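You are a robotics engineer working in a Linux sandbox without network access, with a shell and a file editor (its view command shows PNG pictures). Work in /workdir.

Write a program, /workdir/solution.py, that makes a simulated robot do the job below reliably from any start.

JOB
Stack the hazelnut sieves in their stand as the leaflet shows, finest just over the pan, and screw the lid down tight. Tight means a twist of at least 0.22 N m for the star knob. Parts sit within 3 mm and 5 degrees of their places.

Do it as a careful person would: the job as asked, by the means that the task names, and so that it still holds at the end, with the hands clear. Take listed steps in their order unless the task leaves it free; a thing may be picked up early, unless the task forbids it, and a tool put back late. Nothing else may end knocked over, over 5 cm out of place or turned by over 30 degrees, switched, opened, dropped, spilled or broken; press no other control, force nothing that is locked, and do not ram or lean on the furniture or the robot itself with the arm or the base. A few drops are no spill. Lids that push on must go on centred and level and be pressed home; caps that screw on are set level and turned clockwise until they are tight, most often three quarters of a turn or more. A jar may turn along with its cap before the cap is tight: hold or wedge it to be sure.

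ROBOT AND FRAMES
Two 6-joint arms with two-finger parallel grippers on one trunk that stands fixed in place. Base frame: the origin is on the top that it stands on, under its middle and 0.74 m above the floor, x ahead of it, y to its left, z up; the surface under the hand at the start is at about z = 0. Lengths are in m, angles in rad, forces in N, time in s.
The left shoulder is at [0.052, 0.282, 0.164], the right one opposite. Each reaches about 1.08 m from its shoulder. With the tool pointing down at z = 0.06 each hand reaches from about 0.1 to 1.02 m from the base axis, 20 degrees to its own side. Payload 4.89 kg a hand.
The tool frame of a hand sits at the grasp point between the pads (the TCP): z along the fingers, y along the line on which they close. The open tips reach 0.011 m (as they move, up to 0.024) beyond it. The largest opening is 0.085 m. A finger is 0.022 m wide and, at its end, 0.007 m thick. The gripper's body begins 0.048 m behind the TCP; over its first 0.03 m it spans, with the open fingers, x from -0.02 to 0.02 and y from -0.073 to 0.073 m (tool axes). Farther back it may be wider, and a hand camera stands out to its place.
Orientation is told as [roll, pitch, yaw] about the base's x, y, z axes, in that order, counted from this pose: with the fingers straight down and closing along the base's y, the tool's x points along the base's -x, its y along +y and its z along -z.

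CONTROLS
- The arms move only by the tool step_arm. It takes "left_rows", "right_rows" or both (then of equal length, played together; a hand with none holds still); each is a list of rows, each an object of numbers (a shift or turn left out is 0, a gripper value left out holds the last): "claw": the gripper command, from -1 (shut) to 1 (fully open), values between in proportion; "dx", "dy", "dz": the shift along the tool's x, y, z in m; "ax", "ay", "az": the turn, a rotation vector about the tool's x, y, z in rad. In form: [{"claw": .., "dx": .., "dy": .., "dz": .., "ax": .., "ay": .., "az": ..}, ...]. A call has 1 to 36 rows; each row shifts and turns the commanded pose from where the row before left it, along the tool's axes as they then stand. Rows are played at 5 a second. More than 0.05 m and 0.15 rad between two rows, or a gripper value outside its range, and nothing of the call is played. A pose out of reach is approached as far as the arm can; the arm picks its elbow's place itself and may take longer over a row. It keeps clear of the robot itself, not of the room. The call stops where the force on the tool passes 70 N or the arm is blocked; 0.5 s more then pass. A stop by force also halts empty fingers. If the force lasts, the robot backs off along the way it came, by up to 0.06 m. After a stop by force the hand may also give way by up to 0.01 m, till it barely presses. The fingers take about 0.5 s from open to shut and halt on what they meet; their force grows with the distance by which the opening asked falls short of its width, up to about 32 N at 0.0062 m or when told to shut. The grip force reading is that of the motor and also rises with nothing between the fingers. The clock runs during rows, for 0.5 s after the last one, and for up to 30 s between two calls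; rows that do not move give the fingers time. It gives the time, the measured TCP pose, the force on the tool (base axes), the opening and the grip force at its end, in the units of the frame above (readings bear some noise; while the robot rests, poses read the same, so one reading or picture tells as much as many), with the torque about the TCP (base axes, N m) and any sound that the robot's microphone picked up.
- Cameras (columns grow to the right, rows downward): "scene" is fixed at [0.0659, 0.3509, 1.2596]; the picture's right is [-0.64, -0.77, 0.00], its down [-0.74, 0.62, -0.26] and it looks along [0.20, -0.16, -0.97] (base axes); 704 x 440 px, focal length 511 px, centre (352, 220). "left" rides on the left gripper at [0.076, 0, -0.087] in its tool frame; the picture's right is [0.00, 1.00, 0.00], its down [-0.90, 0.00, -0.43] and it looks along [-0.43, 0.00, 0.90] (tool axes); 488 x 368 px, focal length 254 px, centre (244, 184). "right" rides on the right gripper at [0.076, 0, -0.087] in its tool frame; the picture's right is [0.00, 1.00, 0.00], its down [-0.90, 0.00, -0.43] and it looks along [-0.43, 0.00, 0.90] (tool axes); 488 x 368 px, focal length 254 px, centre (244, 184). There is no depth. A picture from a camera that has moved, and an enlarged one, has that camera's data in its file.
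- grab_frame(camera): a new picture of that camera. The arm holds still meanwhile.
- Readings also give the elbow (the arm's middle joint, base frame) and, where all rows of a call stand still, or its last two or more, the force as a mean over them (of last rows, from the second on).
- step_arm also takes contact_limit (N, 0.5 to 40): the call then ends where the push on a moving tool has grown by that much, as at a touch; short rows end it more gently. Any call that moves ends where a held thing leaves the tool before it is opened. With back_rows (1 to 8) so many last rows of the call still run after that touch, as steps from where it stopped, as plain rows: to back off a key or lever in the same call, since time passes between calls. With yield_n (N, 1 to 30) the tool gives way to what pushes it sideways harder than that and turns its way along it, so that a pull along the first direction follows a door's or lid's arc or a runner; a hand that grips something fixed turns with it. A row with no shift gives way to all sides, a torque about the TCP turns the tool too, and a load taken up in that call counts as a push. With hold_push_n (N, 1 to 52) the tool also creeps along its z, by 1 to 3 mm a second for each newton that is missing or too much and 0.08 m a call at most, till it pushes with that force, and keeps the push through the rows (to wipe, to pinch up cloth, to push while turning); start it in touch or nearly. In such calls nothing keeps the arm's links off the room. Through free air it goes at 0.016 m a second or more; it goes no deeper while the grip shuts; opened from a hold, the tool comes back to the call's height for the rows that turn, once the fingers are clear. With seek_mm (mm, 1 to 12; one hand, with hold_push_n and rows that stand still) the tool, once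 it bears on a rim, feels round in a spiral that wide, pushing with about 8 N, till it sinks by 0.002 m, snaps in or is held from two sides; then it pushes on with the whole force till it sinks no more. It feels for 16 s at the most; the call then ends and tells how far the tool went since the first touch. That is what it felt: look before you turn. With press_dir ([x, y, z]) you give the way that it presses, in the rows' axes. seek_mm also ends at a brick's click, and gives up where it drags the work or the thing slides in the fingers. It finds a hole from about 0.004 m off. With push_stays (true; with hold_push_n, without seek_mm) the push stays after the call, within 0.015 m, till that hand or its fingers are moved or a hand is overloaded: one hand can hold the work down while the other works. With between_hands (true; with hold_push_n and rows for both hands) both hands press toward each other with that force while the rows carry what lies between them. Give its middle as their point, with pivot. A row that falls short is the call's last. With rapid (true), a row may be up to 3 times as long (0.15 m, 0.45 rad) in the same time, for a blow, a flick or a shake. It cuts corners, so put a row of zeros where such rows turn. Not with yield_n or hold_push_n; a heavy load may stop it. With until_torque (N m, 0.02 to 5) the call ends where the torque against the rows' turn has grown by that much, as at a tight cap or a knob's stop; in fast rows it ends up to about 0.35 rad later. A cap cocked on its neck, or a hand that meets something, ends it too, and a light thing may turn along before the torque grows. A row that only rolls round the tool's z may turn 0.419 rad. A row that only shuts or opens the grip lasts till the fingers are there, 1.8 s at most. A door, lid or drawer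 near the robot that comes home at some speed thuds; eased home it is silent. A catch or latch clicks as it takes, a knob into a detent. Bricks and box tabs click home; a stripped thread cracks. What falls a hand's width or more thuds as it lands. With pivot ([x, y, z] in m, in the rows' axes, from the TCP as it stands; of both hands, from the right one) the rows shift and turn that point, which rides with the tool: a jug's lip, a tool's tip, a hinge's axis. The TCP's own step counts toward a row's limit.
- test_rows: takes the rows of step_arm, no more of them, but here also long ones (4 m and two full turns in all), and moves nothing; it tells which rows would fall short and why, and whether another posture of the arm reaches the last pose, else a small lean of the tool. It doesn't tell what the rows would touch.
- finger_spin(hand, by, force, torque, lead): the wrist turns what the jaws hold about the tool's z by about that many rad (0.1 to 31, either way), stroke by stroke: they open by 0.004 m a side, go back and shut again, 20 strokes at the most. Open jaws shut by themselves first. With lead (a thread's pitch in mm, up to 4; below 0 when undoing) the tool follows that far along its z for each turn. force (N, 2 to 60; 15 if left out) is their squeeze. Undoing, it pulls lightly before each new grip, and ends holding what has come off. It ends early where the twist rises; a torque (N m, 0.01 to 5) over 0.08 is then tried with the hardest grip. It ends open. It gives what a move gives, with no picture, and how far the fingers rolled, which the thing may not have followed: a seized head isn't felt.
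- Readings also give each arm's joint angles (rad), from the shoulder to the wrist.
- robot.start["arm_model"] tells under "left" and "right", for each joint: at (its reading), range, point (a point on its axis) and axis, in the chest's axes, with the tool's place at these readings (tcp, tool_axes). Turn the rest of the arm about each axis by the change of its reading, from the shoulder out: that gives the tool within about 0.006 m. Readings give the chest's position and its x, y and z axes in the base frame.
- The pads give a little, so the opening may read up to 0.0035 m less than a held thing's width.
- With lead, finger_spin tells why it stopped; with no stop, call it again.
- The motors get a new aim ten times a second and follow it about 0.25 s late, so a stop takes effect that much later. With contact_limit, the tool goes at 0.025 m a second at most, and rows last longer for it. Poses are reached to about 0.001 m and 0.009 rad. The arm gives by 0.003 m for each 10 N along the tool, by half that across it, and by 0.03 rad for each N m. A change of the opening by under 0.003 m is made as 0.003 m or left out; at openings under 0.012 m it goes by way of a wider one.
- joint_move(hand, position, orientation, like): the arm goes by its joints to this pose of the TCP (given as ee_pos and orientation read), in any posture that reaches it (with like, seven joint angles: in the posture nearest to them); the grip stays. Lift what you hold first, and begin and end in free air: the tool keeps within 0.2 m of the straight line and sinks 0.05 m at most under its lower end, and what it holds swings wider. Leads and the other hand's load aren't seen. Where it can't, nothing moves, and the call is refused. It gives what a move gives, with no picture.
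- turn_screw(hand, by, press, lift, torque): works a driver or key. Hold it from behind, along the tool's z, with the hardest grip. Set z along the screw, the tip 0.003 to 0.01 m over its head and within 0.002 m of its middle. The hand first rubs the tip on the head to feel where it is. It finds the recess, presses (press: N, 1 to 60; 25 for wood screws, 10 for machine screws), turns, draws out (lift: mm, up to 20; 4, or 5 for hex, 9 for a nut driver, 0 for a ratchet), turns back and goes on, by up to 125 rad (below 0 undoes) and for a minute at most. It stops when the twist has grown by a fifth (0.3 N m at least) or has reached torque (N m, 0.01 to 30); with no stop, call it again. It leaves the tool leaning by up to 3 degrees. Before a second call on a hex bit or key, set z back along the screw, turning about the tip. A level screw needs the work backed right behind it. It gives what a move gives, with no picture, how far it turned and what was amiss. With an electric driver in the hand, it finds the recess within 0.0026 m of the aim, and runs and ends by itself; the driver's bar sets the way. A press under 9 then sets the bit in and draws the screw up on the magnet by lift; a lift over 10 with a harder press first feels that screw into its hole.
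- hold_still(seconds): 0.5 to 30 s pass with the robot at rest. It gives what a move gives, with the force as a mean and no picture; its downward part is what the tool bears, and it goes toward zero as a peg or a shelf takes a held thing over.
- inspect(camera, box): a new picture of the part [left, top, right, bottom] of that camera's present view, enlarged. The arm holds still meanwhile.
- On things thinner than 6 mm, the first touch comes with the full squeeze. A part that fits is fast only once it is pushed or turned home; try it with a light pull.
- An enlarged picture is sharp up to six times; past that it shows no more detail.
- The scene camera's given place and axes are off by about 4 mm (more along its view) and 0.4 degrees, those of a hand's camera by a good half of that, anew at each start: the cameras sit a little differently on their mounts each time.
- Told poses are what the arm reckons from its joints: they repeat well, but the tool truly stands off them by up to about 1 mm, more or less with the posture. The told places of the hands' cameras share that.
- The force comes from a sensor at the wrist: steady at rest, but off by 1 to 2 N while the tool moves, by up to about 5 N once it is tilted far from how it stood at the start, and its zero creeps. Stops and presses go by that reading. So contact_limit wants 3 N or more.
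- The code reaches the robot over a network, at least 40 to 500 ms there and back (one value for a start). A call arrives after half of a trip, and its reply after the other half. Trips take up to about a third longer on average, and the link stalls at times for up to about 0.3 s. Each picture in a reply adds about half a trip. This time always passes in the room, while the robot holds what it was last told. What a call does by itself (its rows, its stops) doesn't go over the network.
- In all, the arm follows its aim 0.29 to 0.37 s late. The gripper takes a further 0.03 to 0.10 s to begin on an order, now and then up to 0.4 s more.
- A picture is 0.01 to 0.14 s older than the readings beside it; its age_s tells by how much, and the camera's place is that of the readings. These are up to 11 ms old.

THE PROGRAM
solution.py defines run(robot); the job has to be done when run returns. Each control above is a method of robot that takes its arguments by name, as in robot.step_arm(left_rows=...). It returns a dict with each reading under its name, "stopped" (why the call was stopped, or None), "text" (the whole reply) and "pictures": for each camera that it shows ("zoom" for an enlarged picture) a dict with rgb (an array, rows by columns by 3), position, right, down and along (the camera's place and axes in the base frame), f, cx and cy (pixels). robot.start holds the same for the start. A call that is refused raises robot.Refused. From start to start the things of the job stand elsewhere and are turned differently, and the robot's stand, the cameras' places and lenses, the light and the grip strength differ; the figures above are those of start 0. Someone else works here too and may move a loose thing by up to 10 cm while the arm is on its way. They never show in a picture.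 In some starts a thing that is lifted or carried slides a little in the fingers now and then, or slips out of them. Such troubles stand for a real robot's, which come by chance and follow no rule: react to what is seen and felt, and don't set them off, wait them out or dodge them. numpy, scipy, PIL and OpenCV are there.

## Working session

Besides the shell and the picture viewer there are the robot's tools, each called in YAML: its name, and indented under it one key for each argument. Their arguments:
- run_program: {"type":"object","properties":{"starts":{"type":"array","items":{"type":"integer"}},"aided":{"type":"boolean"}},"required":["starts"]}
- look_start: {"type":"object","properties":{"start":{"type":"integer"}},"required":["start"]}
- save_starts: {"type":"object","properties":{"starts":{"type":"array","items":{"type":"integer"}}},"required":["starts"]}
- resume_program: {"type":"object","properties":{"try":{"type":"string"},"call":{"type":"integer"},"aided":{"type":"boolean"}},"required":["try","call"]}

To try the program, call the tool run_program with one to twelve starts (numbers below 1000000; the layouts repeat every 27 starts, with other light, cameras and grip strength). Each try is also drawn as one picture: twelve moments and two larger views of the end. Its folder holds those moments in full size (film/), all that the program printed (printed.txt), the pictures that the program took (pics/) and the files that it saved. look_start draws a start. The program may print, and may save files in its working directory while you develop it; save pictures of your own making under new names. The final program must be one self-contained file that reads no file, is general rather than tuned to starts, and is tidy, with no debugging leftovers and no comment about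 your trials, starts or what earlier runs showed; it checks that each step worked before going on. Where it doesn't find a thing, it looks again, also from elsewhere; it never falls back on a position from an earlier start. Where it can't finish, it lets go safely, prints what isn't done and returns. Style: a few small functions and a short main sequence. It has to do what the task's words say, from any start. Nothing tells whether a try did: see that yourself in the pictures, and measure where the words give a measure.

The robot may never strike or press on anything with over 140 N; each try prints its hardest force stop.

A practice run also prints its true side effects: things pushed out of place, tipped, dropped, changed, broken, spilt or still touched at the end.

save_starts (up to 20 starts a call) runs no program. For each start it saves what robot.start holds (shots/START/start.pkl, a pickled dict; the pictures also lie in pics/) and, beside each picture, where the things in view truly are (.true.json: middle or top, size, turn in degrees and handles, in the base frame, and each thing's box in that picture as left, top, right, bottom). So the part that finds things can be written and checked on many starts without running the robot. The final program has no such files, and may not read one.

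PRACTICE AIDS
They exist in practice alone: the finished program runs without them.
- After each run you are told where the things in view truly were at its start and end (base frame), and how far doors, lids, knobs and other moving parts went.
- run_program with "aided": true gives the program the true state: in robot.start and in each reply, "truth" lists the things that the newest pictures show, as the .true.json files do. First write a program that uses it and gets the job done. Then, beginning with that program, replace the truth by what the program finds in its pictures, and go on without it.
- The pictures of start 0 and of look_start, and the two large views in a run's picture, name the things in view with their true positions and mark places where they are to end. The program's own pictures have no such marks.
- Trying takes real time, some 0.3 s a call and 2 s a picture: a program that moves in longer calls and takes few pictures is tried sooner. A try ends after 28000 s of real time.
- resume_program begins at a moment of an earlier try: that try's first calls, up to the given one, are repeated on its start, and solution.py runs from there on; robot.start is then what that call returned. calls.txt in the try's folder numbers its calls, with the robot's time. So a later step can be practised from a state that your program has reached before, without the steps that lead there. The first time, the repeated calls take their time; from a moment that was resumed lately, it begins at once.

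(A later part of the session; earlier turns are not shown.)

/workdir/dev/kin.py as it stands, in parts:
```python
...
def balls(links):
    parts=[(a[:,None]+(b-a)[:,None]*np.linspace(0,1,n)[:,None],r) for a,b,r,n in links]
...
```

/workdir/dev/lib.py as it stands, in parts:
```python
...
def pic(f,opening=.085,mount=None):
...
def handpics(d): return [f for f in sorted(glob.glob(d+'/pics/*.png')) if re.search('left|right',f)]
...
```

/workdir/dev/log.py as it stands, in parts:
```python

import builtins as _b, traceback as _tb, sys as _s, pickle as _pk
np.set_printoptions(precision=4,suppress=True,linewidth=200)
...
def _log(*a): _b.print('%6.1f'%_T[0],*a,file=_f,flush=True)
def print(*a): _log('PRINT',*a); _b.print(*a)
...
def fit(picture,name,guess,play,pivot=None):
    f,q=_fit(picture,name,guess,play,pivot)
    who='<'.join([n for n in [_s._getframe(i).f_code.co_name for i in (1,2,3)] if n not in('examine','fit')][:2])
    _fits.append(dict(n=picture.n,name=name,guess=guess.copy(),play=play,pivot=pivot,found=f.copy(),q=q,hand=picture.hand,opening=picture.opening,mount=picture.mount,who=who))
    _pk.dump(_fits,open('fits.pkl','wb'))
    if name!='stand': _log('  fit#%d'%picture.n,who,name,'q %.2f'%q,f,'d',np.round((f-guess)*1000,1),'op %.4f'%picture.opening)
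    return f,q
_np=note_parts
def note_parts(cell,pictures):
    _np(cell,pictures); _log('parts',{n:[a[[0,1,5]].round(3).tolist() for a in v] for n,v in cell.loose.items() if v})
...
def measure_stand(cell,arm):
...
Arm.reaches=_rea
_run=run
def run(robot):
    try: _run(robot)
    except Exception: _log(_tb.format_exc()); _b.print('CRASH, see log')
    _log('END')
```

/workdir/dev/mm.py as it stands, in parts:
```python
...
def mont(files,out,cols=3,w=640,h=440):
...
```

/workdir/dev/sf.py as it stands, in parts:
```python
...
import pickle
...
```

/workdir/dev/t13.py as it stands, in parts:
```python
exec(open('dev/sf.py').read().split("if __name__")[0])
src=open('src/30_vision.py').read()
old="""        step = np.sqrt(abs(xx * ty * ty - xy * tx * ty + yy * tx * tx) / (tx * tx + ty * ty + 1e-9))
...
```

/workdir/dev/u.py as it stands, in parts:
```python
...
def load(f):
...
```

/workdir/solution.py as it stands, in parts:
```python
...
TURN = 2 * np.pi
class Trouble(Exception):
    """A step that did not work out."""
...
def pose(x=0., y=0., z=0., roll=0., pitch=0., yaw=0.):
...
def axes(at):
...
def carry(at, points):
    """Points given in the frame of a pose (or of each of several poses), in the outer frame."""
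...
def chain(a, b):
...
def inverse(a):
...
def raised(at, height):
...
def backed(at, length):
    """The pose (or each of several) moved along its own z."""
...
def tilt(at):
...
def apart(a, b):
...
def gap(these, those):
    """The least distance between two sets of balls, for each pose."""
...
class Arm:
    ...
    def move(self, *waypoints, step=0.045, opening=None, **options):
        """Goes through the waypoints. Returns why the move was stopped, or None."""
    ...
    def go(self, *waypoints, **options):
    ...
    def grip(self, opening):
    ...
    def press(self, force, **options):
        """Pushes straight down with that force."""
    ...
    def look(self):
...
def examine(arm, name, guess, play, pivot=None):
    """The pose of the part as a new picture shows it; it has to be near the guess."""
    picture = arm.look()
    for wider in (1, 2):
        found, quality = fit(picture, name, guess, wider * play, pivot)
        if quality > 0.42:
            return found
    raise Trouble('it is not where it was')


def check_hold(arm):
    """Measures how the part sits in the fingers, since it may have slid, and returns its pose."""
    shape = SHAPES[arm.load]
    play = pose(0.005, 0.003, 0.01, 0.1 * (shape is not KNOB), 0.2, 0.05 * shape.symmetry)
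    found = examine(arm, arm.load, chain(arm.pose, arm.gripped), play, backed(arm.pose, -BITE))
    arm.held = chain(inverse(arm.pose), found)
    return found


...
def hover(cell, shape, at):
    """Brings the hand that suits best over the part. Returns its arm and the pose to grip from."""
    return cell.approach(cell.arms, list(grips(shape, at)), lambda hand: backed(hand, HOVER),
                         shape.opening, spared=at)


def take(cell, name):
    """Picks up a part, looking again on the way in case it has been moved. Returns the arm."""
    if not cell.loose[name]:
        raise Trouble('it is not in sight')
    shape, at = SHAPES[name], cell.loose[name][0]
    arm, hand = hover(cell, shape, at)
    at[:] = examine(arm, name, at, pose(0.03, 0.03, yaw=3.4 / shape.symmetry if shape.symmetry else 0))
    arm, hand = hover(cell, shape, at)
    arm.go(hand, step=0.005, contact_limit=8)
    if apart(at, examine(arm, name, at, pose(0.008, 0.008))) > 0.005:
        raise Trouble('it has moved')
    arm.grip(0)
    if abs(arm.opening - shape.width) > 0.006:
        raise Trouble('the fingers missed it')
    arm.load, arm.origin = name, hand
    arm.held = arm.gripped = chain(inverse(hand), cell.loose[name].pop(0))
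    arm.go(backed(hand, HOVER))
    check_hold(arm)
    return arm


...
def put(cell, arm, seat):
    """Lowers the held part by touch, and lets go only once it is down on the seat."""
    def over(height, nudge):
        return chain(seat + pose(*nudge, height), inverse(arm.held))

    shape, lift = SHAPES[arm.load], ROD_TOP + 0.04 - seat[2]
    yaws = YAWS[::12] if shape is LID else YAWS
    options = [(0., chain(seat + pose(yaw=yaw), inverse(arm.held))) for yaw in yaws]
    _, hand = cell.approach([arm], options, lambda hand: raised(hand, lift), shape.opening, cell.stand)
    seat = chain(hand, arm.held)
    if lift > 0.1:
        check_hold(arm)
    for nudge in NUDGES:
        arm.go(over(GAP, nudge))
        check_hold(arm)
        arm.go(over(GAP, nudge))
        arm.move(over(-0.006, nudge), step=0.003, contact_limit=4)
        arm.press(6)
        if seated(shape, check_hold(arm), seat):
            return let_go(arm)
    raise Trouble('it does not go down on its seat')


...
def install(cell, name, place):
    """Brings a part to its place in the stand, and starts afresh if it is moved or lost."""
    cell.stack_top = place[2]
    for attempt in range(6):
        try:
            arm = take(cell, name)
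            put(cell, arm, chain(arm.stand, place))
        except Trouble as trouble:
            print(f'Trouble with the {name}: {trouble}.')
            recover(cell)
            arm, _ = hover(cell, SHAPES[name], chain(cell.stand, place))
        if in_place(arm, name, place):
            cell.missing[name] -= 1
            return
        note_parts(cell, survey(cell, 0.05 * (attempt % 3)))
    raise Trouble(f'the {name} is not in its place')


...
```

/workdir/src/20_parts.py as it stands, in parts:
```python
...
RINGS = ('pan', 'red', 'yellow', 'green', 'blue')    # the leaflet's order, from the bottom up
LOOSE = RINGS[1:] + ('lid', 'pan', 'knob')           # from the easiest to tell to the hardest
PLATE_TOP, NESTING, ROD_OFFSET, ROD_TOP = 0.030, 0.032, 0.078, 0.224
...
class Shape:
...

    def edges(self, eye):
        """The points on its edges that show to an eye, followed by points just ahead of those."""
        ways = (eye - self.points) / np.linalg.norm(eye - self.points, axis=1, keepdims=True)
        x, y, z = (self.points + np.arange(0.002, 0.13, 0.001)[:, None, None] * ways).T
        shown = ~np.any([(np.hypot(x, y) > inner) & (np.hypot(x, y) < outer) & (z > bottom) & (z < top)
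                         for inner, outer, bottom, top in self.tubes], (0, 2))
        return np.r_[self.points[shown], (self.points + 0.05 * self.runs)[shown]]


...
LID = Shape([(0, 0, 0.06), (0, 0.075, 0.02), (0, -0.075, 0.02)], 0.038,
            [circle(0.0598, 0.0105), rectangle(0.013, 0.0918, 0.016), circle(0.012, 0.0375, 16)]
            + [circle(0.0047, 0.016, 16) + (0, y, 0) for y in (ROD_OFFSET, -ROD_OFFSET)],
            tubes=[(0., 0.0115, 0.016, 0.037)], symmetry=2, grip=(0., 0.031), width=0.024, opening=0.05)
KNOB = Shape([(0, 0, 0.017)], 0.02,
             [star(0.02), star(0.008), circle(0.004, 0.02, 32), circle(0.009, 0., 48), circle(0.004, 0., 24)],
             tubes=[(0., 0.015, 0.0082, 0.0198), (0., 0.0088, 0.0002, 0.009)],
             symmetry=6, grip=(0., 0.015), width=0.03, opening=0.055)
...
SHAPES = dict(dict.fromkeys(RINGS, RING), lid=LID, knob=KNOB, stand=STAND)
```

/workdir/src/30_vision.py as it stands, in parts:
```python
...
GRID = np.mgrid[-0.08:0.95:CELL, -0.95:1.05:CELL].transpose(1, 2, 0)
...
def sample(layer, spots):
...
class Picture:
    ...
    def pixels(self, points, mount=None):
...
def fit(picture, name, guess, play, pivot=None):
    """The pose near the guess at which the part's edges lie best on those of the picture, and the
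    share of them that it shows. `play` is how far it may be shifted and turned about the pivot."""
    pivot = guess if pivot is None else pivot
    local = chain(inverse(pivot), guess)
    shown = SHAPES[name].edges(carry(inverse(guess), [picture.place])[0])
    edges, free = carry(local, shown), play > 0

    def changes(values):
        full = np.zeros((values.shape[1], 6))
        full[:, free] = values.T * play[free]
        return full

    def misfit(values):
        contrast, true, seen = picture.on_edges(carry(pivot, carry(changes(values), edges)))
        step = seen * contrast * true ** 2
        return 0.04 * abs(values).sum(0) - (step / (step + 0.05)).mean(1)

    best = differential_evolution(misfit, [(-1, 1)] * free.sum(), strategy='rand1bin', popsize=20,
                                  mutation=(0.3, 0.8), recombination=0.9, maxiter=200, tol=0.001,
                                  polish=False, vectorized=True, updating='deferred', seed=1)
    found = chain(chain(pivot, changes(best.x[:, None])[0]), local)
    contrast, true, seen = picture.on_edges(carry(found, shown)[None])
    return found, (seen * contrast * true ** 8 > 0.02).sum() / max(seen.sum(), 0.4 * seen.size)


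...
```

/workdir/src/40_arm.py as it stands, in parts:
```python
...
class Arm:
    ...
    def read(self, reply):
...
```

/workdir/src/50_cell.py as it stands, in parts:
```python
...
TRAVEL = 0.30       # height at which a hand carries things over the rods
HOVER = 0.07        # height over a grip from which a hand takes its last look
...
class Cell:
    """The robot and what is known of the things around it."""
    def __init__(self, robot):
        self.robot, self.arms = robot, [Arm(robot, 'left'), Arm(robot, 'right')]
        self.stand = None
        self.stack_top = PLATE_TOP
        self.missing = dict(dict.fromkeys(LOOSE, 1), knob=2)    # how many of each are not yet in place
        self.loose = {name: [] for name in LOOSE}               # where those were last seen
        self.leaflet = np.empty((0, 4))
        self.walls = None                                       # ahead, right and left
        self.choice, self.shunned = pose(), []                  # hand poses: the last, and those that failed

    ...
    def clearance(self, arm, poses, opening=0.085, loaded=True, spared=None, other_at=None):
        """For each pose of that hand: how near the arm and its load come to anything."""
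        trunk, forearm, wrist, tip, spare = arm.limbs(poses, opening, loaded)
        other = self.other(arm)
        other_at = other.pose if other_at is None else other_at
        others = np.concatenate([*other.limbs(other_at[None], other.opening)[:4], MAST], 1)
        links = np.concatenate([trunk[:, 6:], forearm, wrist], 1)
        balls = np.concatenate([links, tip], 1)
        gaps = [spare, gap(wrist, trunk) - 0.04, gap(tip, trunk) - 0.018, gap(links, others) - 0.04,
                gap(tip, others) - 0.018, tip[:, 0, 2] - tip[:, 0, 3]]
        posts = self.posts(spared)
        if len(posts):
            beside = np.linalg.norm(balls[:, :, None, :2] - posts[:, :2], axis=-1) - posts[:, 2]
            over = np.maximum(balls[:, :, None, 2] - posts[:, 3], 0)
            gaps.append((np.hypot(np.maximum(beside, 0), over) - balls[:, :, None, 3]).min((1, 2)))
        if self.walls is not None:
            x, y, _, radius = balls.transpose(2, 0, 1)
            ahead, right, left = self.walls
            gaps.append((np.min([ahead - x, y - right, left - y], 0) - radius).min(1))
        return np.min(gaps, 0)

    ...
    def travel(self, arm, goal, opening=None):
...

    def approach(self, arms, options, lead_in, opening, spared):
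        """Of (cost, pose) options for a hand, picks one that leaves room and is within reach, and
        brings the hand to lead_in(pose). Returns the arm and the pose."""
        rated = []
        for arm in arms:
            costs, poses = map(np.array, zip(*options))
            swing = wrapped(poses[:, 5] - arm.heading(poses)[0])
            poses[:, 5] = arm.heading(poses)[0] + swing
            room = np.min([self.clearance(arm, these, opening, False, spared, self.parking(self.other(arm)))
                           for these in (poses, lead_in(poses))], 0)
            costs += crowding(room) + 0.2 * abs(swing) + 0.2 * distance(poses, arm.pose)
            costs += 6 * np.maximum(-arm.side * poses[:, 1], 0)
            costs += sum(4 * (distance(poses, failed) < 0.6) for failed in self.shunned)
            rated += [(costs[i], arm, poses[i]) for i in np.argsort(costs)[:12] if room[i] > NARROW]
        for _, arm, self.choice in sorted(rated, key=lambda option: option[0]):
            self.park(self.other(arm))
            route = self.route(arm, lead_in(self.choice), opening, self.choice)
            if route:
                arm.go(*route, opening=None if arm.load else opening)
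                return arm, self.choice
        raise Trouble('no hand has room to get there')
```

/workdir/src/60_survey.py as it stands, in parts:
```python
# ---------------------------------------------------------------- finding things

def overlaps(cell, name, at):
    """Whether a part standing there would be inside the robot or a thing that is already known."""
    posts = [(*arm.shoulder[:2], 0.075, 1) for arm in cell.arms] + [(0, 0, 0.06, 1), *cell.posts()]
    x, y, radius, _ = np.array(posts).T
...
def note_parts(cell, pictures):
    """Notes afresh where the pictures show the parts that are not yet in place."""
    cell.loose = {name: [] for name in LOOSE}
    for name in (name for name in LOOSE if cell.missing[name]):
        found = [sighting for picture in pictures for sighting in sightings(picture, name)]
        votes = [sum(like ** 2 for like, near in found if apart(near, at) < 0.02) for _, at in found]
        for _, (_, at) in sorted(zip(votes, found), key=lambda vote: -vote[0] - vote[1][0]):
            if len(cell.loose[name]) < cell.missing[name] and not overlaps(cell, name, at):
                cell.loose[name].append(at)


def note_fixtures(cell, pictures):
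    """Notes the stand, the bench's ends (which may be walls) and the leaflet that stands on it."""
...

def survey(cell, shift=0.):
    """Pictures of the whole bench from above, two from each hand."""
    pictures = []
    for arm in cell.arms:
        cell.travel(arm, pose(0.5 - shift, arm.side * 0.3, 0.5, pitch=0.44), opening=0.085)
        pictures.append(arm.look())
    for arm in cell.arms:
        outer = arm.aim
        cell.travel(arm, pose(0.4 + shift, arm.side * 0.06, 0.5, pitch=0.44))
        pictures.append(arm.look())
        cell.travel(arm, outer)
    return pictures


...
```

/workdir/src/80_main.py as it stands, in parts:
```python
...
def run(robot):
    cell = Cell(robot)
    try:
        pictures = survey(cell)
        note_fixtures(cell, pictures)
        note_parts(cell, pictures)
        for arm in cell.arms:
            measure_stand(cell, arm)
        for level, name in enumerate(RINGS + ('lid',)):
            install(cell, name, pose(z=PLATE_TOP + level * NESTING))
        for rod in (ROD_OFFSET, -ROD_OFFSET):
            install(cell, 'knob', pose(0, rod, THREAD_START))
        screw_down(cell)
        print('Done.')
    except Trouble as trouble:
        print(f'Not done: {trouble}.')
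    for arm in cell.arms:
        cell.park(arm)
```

View /workdir/dev/o.png

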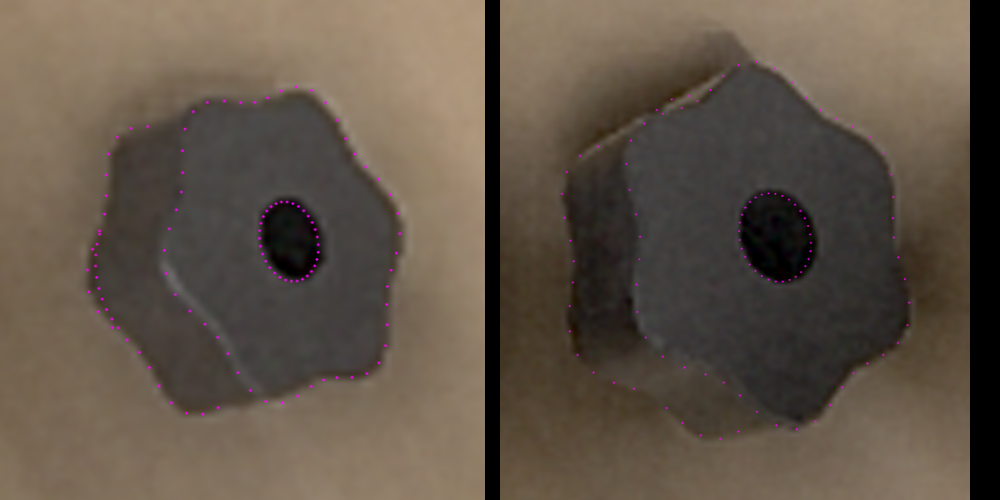

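```bash
cd /workdir; cat > dev/t21.py <<'E'
exec(open('dev/sf.py').read().split("if __name__")[0])
d='runs/027_start93'; fs=handpics(d); ims=[]
for ns in ((2,3,4,5),(73,74,75,76),(95,96,97,98),(101,102,103,104),(107,108,109,110)):
    acc=np.zeros(GRID.shape[:2]+(3,)); cnt=np.zeros(GRID.shape[:2])
    for n in ns:
        P=pic(fs[n]); sp=P.pixels(np.dstack([GRID,np.zeros(GRID.shape[:2])])); seen=sample(P.free,sp)
        acc+=sample(P.rgb.astype(np.float32),sp)*seen[...,None]; cnt+=seen
    im=(acc/np.maximum(cnt,1)[...,None]).astype(np.uint8)[::-1,::-1]; ims.append(np.ascontiguousarray(im))
ims.append(load('runs/027_start93/pics/000_scene.png')['rgb'])
mont(ims,'dev/o.png',2,800,420)
E
python3 dev/t21.py
```

```text
(no output)
```

View /workdir/dev/o.png

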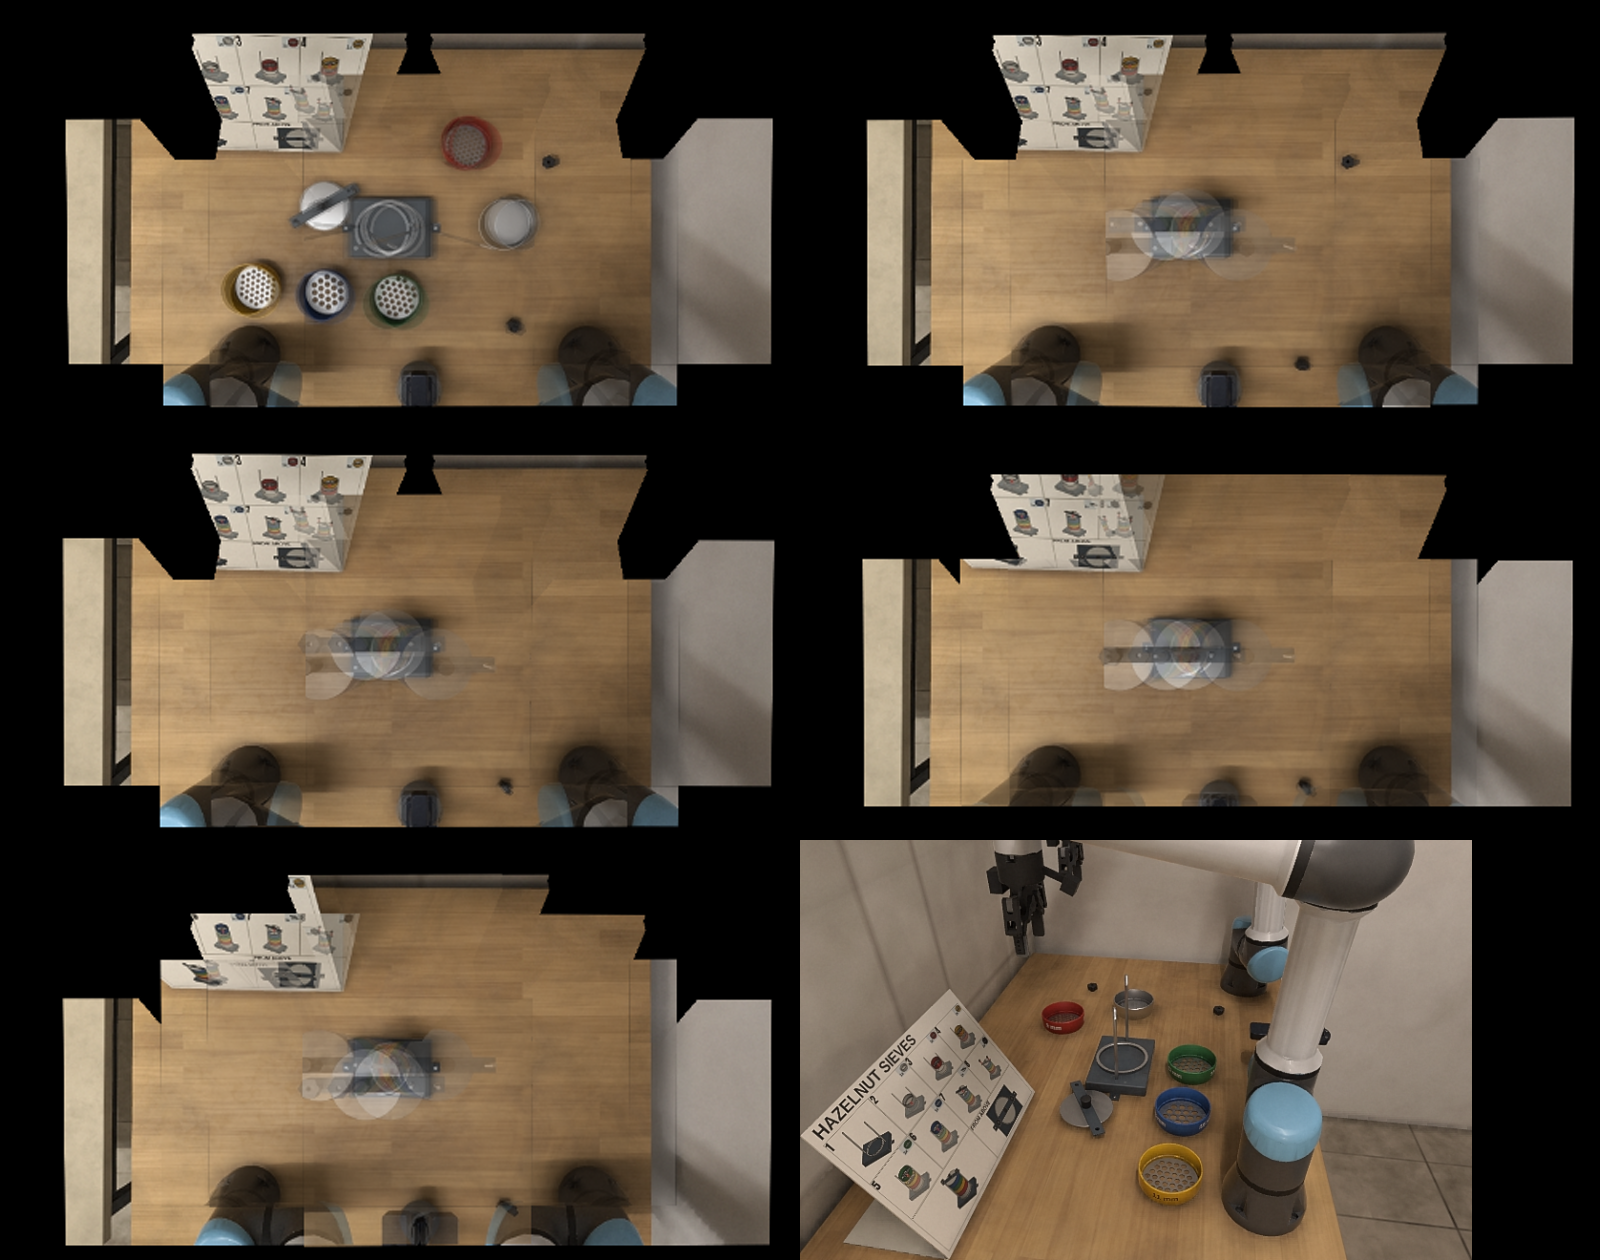

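```bash
cd /workdir; python3 - <<'E'
def sub(p,*pairs):
    s=open(p).read()
    for a,b in pairs:
        assert s.count(a)==1,(p,a,s.count(a))
        s=s.replace(a,b)
    open(p,'w').write(s)
sub('src/30_vision.py',
('''`play` is how far it may be shifted and turned about the pivot."""
    pivot = guess if pivot is None else pivot
''','''`play` is how far it may be shifted and turned about the pivot."""
    pivot = SHAPES[name].middle(guess) if pivot is None else pivot
'''))
sub('src/20_parts.py',
('''    def edges(self, eye):''','''    def middle(self, at):
        return pose(*backed(at, self.height / 2)[:3])

    def resting(self, at):
        """That pose, at the height at which the part just touches the bench."""
        return raised(at, -carry(at, self.points)[:, 2].min())

    def edges(self, eye):'''))
sub('src/50_cell.py',
('''                gap(tip, others) - 0.018, tip[:, 0, 2] - tip[:, 0, 3]]
''','''                gap(tip, others) - 0.018, (balls[..., 2] - balls[..., 3])[:, :links.shape[1] + 1].min(1)]
'''),
('''        self.leaflet = np.empty((0, 4))
''','''        self.doubted = []                                       # where a close look found nothing
        self.leaflet = np.empty((0, 4))
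'''),
('lead_in, opening, spared):','lead_in, opening, spared=None):'))
sub('src/60_survey.py',
('''# ---------------------------------------------------------------- finding things
''','''# ---------------------------------------------------------------- finding things

VIEWS = (((0.5, 0.3), (0.4, 0.06)), ((0.58, 0.46), (0.32, 0.12)), ((0.4, 0.46), (0.52, 0.06)))

'''),
('''        votes = [sum(like ** 2 for like, near in found if apart(near, at) < 0.02) for _, at in found]
        for _, (_, at) in sorted(zip(votes, found), key=lambda vote: -vote[0] - vote[1][0]):
            if len(cell.loose[name]) < cell.missing[name] and not overlaps(cell, name, at):
                cell.loose[name].append(at)
''','''        rated = [(doubts(cell, at), -own - sum(like ** 2 for like, near in found if apart(near, at) < 0.02), at)
                 for own, at in found]
        for doubt, _, at in sorted(rated, key=lambda option: option[:2]):
            if len(cell.loose[name]) < cell.missing[name] and doubt < 3 and not overlaps(cell, name, at):
                cell.loose[name].append(at)
'''),
('''def note_parts(''','''def doubts(cell, at):
    return sum(apart(spot, at) < 0.02 for spot in cell.doubted)


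def note_parts('''),
('''def survey(cell, shift=0.):
    """Pictures of the whole bench from above, two from each hand."""
    pictures = []
    for arm in cell.arms:
        cell.travel(arm, pose(0.5 - shift, arm.side * 0.3, 0.5, pitch=0.44), opening=0.085)
        pictures.append(arm.look())
    for arm in cell.arms:
        outer = arm.aim
        cell.travel(arm, pose(0.4 + shift, arm.side * 0.06, 0.5, pitch=0.44))
        pictures.append(arm.look())
        cell.travel(arm, outer)
    return pictures
''','''def survey(cell, outer, inner):
    """Pictures of the bench from above: from each hand one at its own side and one near the middle."""
    pictures, (left, right) = [], cell.arms
    for arm, (x, y) in (left, outer), (right, outer), (left, inner), (left, outer), (right, inner):
        goal = pose(x, arm.side * y, 0.5, pitch=0.44)
        route = cell.route(arm, goal, 0.085)
        if route:
            arm.go(*route, opening=0.085)
            if (arm, (x, y)) != (left, outer) or not pictures:
                pictures.append(arm.look())
    return pictures


def search(cell):
    """Looks over the bench, and again from elsewhere until all that is missing has been found."""
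    pictures = []
    for outer, inner in VIEWS:
        pictures += survey(cell, outer, inner)
        if cell.stand is None:
            note_fixtures(cell, pictures)
        note_parts(cell, pictures)
        if all(sum(not doubts(cell, at) for at in cell.loose[name]) == cell.missing[name] for name in LOOSE):
            return
'''))
E
cat > src/70_handling.py <<'E'
# ---------------------------------------------------------------- taking and placing

BITE = 0.013    # how far beyond the TCP the shut pads bite
GAP = 0.035     # height over its seat at which a part is lined up
FALLEN = 0.45   # tilt from which on a part has to be stood up again
YAWS = np.arange(24) * TURN / 24
LEANS = np.arange(-5, 6) * 0.2
NUDGES = ((0, 0), (0, 0), (0.0015, 0), (-0.0015, 0), (0, 0.0015), (0, -0.0015))


def examine(arm, name, guess, play, pivot=None):
    """The pose of the part as a new picture shows it; it has to be near the guess."""
    picture = arm.look()
    for wider in (1, 2):
        found, share = fit(picture, name, guess, wider * play, pivot)
        if share > 0.4:
            return found
    raise Trouble('it is not where it was')


def fallen_knob(at, tip, yaw=0., twist=0.):
    turned = chain(pose(roll=tip, yaw=yaw), pose(yaw=twist))
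    return KNOB.resting(turned + pose(*at[:2]) - KNOB.middle(turned))


def identify(cell, arm, name, at):
    """How the part lies, which may be askew after a fall, as a new picture shows it."""
    picture, shape = arm.look(), SHAPES[name]
    sliding = pose(0.03, 0.03, yaw=3.4 / shape.symmetry if shape.symmetry else 0)
    level = [fit(picture, name, at, sliding)]
    if shape is KNOB:
        level.append(fit(picture, name, fallen_knob(at, np.pi), sliding))
        askew = [fit(picture, name, fallen_knob(at, *angles), pose(0.012, 0.012, 0.002, 0.15, 0.15, 0.3))
                 for angles in itertools.product((0.77, np.pi / 2), YAWS[::2], (0, TURN / 12))]
    else:
        askew = [fit(picture, name, raised(level[0][0], 0.008), pose(0.015, 0.015, 0.012, 0.3, 0.3, sliding[5] / 8))]
    found, share = max(level + [(found, share - 0.12) for found, share in askew], key=lambda result: result[1])
    if share < 0.4:
        cell.doubted.append(at)
        raise Trouble('it is not where it was')
    return found


def check_hold(arm):
    """Measures how the part sits in the fingers, since it may have slid, and returns its pose."""
    shape = SHAPES[arm.load]
    play = pose(0.005, 0.003, 0.01, 0.1 * (shape is not KNOB), 0.2, 0.05 * shape.symmetry)
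    found = examine(arm, arm.load, chain(arm.pose, arm.gripped), play, backed(arm.pose, -BITE))
    arm.held = chain(inverse(arm.pose), found)
    return found


def grips(shape, at):
    """Ways to take a part, as (cost, pose of the hand): best along its axis and square to it."""
    radius, height = shape.grip
    x, y, z = backed(at, height)[:3]
    up = axes(at)[:, 2]
    sloping = np.hypot(up[0], up[1]) > 0.1
    for yaw, lean, side in itertools.product(YAWS, LEANS, {radius, -radius}):
        hand = pose(x, y, max(z, height) + 0.004 * abs(np.sin(lean)), pitch=lean,
                    yaw=yaw + (np.arctan2(up[1], up[0]) if sloping else at[5]))
        _, across, along = np.clip(up @ axes(hand), -1, 1)
        cost = 6 * np.arccos(along) + 15 * abs(across) + 2 * abs(np.sin(yaw * shape.symmetry / 2))
        yield cost, chain(hand, pose(0, side, BITE))


def hover(cell, shape, at):
    """Brings the hand that suits best over the part. Returns its arm and the pose to grip from."""
    return cell.approach(cell.arms, list(grips(shape, at)), lambda hand: backed(hand, HOVER),
                         shape.opening, spared=at)


def take(cell, name):
    """Picks up a part, looking again on the way in case it has been moved. Returns the arm."""
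    if not cell.loose[name]:
        raise Trouble('it is not in sight')
    shape, at = SHAPES[name], cell.loose[name][0]
    arm, hand = hover(cell, shape, at)
    at[:] = identify(cell, arm, name, at)
    arm, hand = hover(cell, shape, at)
    arm.go(hand, step=0.005, contact_limit=8)
    if apart(at, examine(arm, name, at, pose(0.008, 0.008))) > 0.005:
        raise Trouble('it has moved')
    arm.grip(0)
    if arm.opening < shape.width / 2 or arm.opening > shape.width + 0.007:
        raise Trouble('the fingers missed it')
    arm.load, arm.origin = name, hand
    arm.held = arm.gripped = chain(inverse(hand), cell.loose[name].pop(0))
    arm.go(backed(hand, HOVER))
    return arm


def retreat(arm):
    """Draws the hand back the way it came: along itself from the bench, upward from the stand."""
    arm.go(backed(arm.aim, HOVER) if arm.pose[2] < 0.05 else raised(arm.aim, HOVER))


def let_go(arm):
    opening, arm.load = SHAPES[arm.load].opening, None
    arm.grip(opening)
    retreat(arm)


def set_down(arm, hand):
    """Lowers the held part till it touches, with the hand about at that pose, and lets go."""
    arm.move(raised(hand, 0.008), raised(hand, -0.01), step=0.003, contact_limit=4)
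    let_go(arm)


def stand_up(cell, arm):
    """Sets the held knob down on a free spot, as near to upright as the hand can turn it."""
    options = []
    for x, aside, lean, yaw in itertools.product((0.36, 0.46), (0.25, 0.35), LEANS, YAWS[::2]):
        knob = chain(pose(x, cell.stand[1] + arm.side * aside, pitch=lean, yaw=yaw), arm.held)
        options.append((8 * tilt(knob), chain(KNOB.resting(knob), inverse(arm.held))))
    _, hand = cell.approach([arm], options, lambda hand: backed(hand, HOVER), KNOB.opening)
    set_down(arm, hand)
    cell.loose['knob'].insert(0, pose(*KNOB.middle(chain(hand, arm.held))[:2]))


def fetch(cell, name):
    """Takes a part the right way up. Returns the arm that holds it."""
    for _ in range(6):
        arm = take(cell, name)
        if name != 'knob' or tilt(chain(arm.origin, arm.held)) < FALLEN:
            check_hold(arm)
            return arm
        stand_up(cell, arm)
    raise Trouble('it does not stay upright')


def seated(shape, at, seat):
    return apart(at, seat) < 0.004 and at[2] + shape.discs[0, 2] * tilt(at) < seat[2] + 0.004


def put(cell, arm, seat):
    """Lowers the held part by touch, and lets go only once it is down on the seat."""
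    def over(height, nudge):
        return chain(seat + pose(*nudge, height), inverse(arm.held))

    shape, lift = SHAPES[arm.load], ROD_TOP + 0.04 - seat[2]
    yaws = YAWS[::12] if shape is LID else YAWS
    options = [(0., chain(seat + pose(yaw=yaw), inverse(arm.held))) for yaw in yaws]
    _, hand = cell.approach([arm], options, lambda hand: raised(hand, lift), shape.opening, cell.stand)
    seat = chain(hand, arm.held)
    if lift > 0.1:
        check_hold(arm)
    for nudge in NUDGES:
        arm.go(over(GAP, nudge))
        check_hold(arm)
        arm.go(over(GAP, nudge))
        arm.move(over(-0.006, nudge), step=0.003, contact_limit=4)
        arm.press(6)
        if seated(shape, check_hold(arm), seat):
            return let_go(arm)
    raise Trouble('it does not go down on its seat')


def recover(cell):
    """After a step has failed: the hands draw back, and put back what they still hold."""
    cell.shunned.append(cell.choice)
    for arm in cell.arms:
        if not arm.load:
            arm.grip(max(arm.opening, 0.02) + 0.01)
        if arm.pose[2] < 0.05:
            arm.move(backed(arm.pose, HOVER), step=0.005, contact_limit=20)
        elif apart(arm.pose, cell.stand) < 0.1 and arm.pose[2] < TRAVEL:
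            arm.move(raised(arm.pose, TRAVEL - arm.pose[2]), step=0.005, contact_limit=20)
        if arm.load:
            cell.travel(arm, backed(arm.origin, HOVER))
            set_down(arm, arm.origin)


def in_place(cell, arm, name, place):
    """Whether that hand, which is over the stand, sees the part on its seat. A part that lies
    there askew is noted as loose."""
    picture, shape, seat = arm.look(), SHAPES[name], chain(arm.stand, place)
    for wider in (1, 2.5):
        play = wider * pose(0.005, 0.005, 0.008, 0.08, 0.08, 0.1 * shape.symmetry)
        found, share = fit(picture, name, seat, play)
        if share > 0.64:
            if not seated(shape, found, seat):
                cell.loose[name].insert(0, found)
            return seated(shape, found, seat)
    return False


def bring(cell, name, place):
    """One try at getting a part to its place. If one is missing from the bench it may be there."""
    if len(cell.loose[name]) < cell.missing[name]:
        arm, _ = hover(cell, SHAPES[name], chain(cell.stand, place))
        if in_place(cell, arm, name, place):
            return
    arm = fetch(cell, name)
    put(cell, arm, chain(arm.stand, place))
    if not in_place(cell, arm, name, place):
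        raise Trouble('it has not stayed on its seat')


def install(cell, name, place):
    """Brings a part to its place in the stand, and starts afresh if it is moved or lost."""
    cell.stack_top = place[2]
    for attempt in range(8):
        try:
            if attempt:
                recover(cell)
                search(cell)
            bring(cell, name, place)
            cell.missing[name] -= 1
            return
        except Trouble as trouble:
            print(f'Trouble with the {name}: {trouble}.')
    raise Trouble(f'the {name} is not in its place')


E
python3 - <<'E'
p='/workdir/src/80_main.py'; s=open(p).read()
s=s.replace('''        pictures = survey(cell)
        note_fixtures(cell, pictures)
        note_parts(cell, pictures)
''','''        search(cell)
''')
open(p,'w').write(s)
E
cat > dev/main_fall.py <<'E'
def lay_down(cell, arm, want):
    options = []
    for x, aside, lean, yaw in itertools.product((0.36, 0.46), (0.25, 0.35), LEANS, YAWS[::2]):
        knob = chain(pose(x, cell.stand[1] + arm.side * aside, pitch=lean, yaw=yaw), arm.held)
        options.append((8 * abs(tilt(knob)-want)+2*RNG.random(), chain(KNOB.resting(knob), inverse(arm.held))))
    _, hand = cell.approach([arm], options, lambda hand: backed(hand, HOVER), KNOB.opening)
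    print('laid at tilt %.2f'%tilt(chain(hand, arm.held)))
    set_down(arm, hand)
    cell.loose['knob'].insert(0, pose(*KNOB.middle(chain(hand, arm.held))[:2]))
_grips=grips
SIGN=[1]
def grips(shape, at):
    up=axes(at)[:,2]
    for c,h in _grips(shape,at):
        a=np.arccos(np.clip(up@axes(h)[:,2],-1,1))
        yield (c if SIGN[0]>0 or shape is not KNOB else c-6*a+6*abs(a-SIGN[1])),h
def run(robot):
    global RNG
    cell=Cell(robot); RNG=np.random.default_rng(int(abs(robot.start['left_ee_pos'][0])*1e4))
    search(cell)
    for arm in cell.arms: measure_stand(cell,arm)
    for level, name in enumerate(RINGS + ('lid',)): install(cell, name, pose(z=PLATE_TOP + level * NESTING))
    print('READY')
    for wants in ((.8,),(1.57,),(1.57,3.14)):
        try:
            for want in wants:
                SIGN[:]=[-1,want-1.0]
                arm=take(cell,'knob'); print('took at tilt %.2f'%tilt(chain(arm.origin,arm.held))); lay_down(cell,arm,want)
            SIGN[:]=[1]; search(cell)
            cell.loose['knob'].sort(key=lambda at:apart(at,arm.origin if 0 else cell.choice))
            arm=fetch(cell,'knob'); print('fetched upright'); set_down(arm,arm.origin); cell.loose['knob'].insert(0,chain(arm.origin,arm.gripped))
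        except Trouble as e: print(e); SIGN[:]=[1]; recover(cell); search(cell)
E
python3 - <<'E'
p='/workdir/dev/log.py'; s=open(p).read()
s=s.replace("    _pk.dump(_fits,open('fits.pkl','wb'))\n    if name!='stand':","    many='identify' in who and name=='knob' and play[3]>0\n    if many: _fits.pop()\n    if name!='stand' and not many:")
s=s.replace("_run=run\n","""_id=identify
def identify(cell,arm,name,at):
    import time; t=time.process_time(); f=_id(cell,arm,name,at); _log('identified',name,f,'tilt %.2f'%tilt(f),'%.1f s'%(time.process_time()-t))
    _fits.append(dict(_fits[-1],found=f.copy(),guess=at.copy(),who='identified')); return f
_run=run
""")
s=s.replace("    _log('END')","    _log('END'); _pk.dump(_fits,open('fits.pkl','wb'))")
s=s.replace("import builtins as _b","import warnings as _w; _w.simplefilter('ignore')\nimport builtins as _b")
open(p,'w').write(s)
E
cat src/*.py dev/main_fall.py dev/log.py > solution.py; python3 -m py_compile solution.py && echo ok
```

```text
ok
```

run_program:
  starts: [56,57,83,67]
  aided: true

```text
start 56: the program ran to its end; ended at 571 s after 314 calls; force stops 0; side effects: none; picture: runs/028_start56/film.png
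truly, at the start (base frame, m): sieve pan middle [0.411, -0.39, 0.02], turned -28.0 degrees; red sieve middle [0.476, -0.195, 0.02], turned 134.0 degrees; yellow sieve middle [0.411, 0.426, 0.02], turned -166.0 degrees; green sieve middle [0.206, -0.349, 0.02], turned 62.0 degrees; blue sieve middle [0.13, 0.121, 0.02], turned 144.0 degrees; sieve lid middle [0.409, 0.221, 0.019], turned 94.0 degrees; star knob middle [0.204, -0.142, 0.01], turned 22.0 degrees; star knob middle [0.26, -0.519, 0.01], turned -146.0 degrees; leaflet middle [0.661, 0.3, 0.133], turned -91.0 degrees
truly, at the end (base frame, m): sieve pan middle [0.329, -0.03, 0.05], turned 48.0 degrees; red sieve middle [0.33, -0.03, 0.082], turned -166.0 degrees; yellow sieve middle [0.33, -0.03, 0.114], turned -137.0 degrees; green sieve middle [0.33, -0.03, 0.146], turned 74.0 degrees; blue sieve middle [0.329, -0.03, 0.178], turned 145.0 degrees; sieve lid middle [0.33, -0.029, 0.209], turned 90.0 degrees; star knob middle [0.463, -0.322, 0.013], turned -98.0 degrees; star knob middle [0.26, -0.519, 0.01], turned -146.0 degrees; leaflet middle [0.661, 0.3, 0.133], turned -91.0 degrees
READY
took at tilt 0.00
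laid at tilt 0.80
fetched upright
took at tilt 0.00
laid at tilt 1.20
fetched upright
took at tilt 0.00
laid at tilt 1.20
the right arm did not arrive: stopped in row 16 (right hand): the arm was blocked; the commanded pose is now the measured one

start 57: the program ran to its end; ended at 593 s after 326 calls; force stops 0; side effects: none; picture: runs/028_start57/film.png
truly, at the start (base frame, m): sieve pan middle [0.417, -0.563, 0.02], turned -7.0 degrees; red sieve middle [0.651, -0.251, 0.02], turned 111.0 degrees; yellow sieve middle [0.242, 0.289, 0.02], turned -94.0 degrees; green sieve middle [0.352, -0.361, 0.02], turned -68.0 degrees; blue sieve middle [0.166, -0.07, 0.02], turned 12.0 degrees; sieve lid middle [0.488, 0.149, 0.019], turned -83.0 degrees; star knob middle [0.21, -0.432, 0.01], turned 55.0 degrees; star knob middle [0.166, -0.53, 0.01], turned -38.0 degrees
truly, at the end (base frame, m): sieve pan middle [0.38, -0.13, 0.05], turned 99.0 degrees; red sieve middle [0.38, -0.13, 0.082], turned 156.0 degrees; yellow sieve middle [0.38, -0.13, 0.114], turned 161.0 degrees; green sieve middle [0.379, -0.13, 0.146], turned -117.0 degrees; blue sieve middle [0.38, -0.13, 0.178], turned 11.0 degrees; sieve lid middle [0.38, -0.13, 0.209], turned -90.0 degrees; star knob middle [0.347, -0.491, 0.016], turned 150.0 degrees; star knob middle [0.166, -0.529, 0.01], turned -38.0 degrees; leaflet middle [0.695, 0.2, 0.133], turned -94.0 degrees
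READY
took at tilt 0.00
laid at tilt 0.80
fetched upright
took at tilt 0.00
laid at tilt 1.20
fetched upright
took at tilt 0.00
laid at tilt 1.20
took at tilt 0.00
laid at tilt 1.60
fetched upright

start 83: the program ran to its end; ended at 595 s after 365 calls; force stops 0; side effects: none; picture: runs/028_start83/film.png
truly, at the start (base frame, m): sieve pan middle [0.411, -0.39, 0.02], turned -28.0 degrees; red sieve middle [0.476, -0.195, 0.02], turned 134.0 degrees; yellow sieve middle [0.411, 0.426, 0.02], turned -166.0 degrees; green sieve middle [0.206, -0.349, 0.02], turned 62.0 degrees; sieve lid middle [0.409, 0.221, 0.019], turned 94.0 degrees; star knob middle [0.204, -0.142, 0.01], turned 22.0 degrees; star knob middle [0.26, -0.519, 0.01], turned -146.0 degrees; leaflet middle [0.661, 0.3, 0.133], turned -91.0 degrees
truly, at the end (base frame, m): sieve pan middle [0.33, -0.03, 0.05], turned -105.0 degrees; red sieve middle [0.329, -0.03, 0.082], turned 7.0 degrees; yellow sieve middle [0.329, -0.03, 0.114], turned -146.0 degrees; green sieve middle [0.329, -0.03, 0.146], turned 69.0 degrees; blue sieve middle [0.33, -0.03, 0.178], turned 146.0 degrees; sieve lid middle [0.329, -0.03, 0.209], turned 90.0 degrees; star knob middle [0.468, -0.395, 0.016], turned -152.0 degrees; star knob middle [0.258, -0.519, 0.01], turned -138.0 degrees; leaflet middle [0.661, 0.3, 0.133], turned -91.0 degrees
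Trouble with the pan: it has slipped out of the fingers.
Trouble with the pan: it is not where it was.
READY
took at tilt 0.00
laid at tilt 0.80
fetched upright
it has slipped out of the fingers
took at tilt 0.00
laid at tilt 1.20
took at tilt 0.00
laid at tilt 1.60
fetched upright

start 67: the program ran to its end; ended at 664 s after 356 calls; force stops 0; side effects: none; picture: runs/028_start67/film.png
truly, at the start (base frame, m): sieve pan middle [0.504, -0.392, 0.02], turned -72.0 degrees; red sieve middle [0.5, -0.046, 0.02], turned 47.0 degrees; yellow sieve middle [0.34, 0.486, 0.02], turned 83.0 degrees; green sieve middle [0.144, -0.024, 0.02], turned 96.0 degrees; blue sieve middle [0.193, 0.203, 0.02], turned -124.0 degrees; sieve lid middle [0.436, 0.226, 0.019], turned 73.0 degrees; star knob middle [0.055, -0.223, 0.01], turned 27.0 degrees; leaflet middle [0.645, 0.344, 0.133], turned -88.0 degrees
truly, at the end (base frame, m): sieve pan middle [0.329, 0.02, 0.05], turned 3.0 degrees; red sieve middle [0.33, 0.02, 0.082], turned 94.0 degrees; yellow sieve middle [0.33, 0.021, 0.114], turned -21.0 degrees; green sieve middle [0.33, 0.021, 0.146], turned 53.0 degrees; blue sieve middle [0.329, 0.021, 0.178], turned -170.0 degrees; sieve lid middle [0.33, 0.021, 0.209], turned 90.0 degrees; star knob middle [0.055, -0.224, 0.01], turned 20.0 degrees; star knob middle [0.473, -0.34, 0.016], turned 30.0 degrees; leaflet middle [0.645, 0.344, 0.133], turned -88.0 degrees
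Trouble with the pan: it is not where it was.
READY
took at tilt 0.00
laid at tilt 0.80
fetched upright
took at tilt 0.00
laid at tilt 1.20
fetched upright
took at tilt 0.00
laid at tilt 1.20
took at tilt 0.00
laid at tilt 1.60
fetched upright
```

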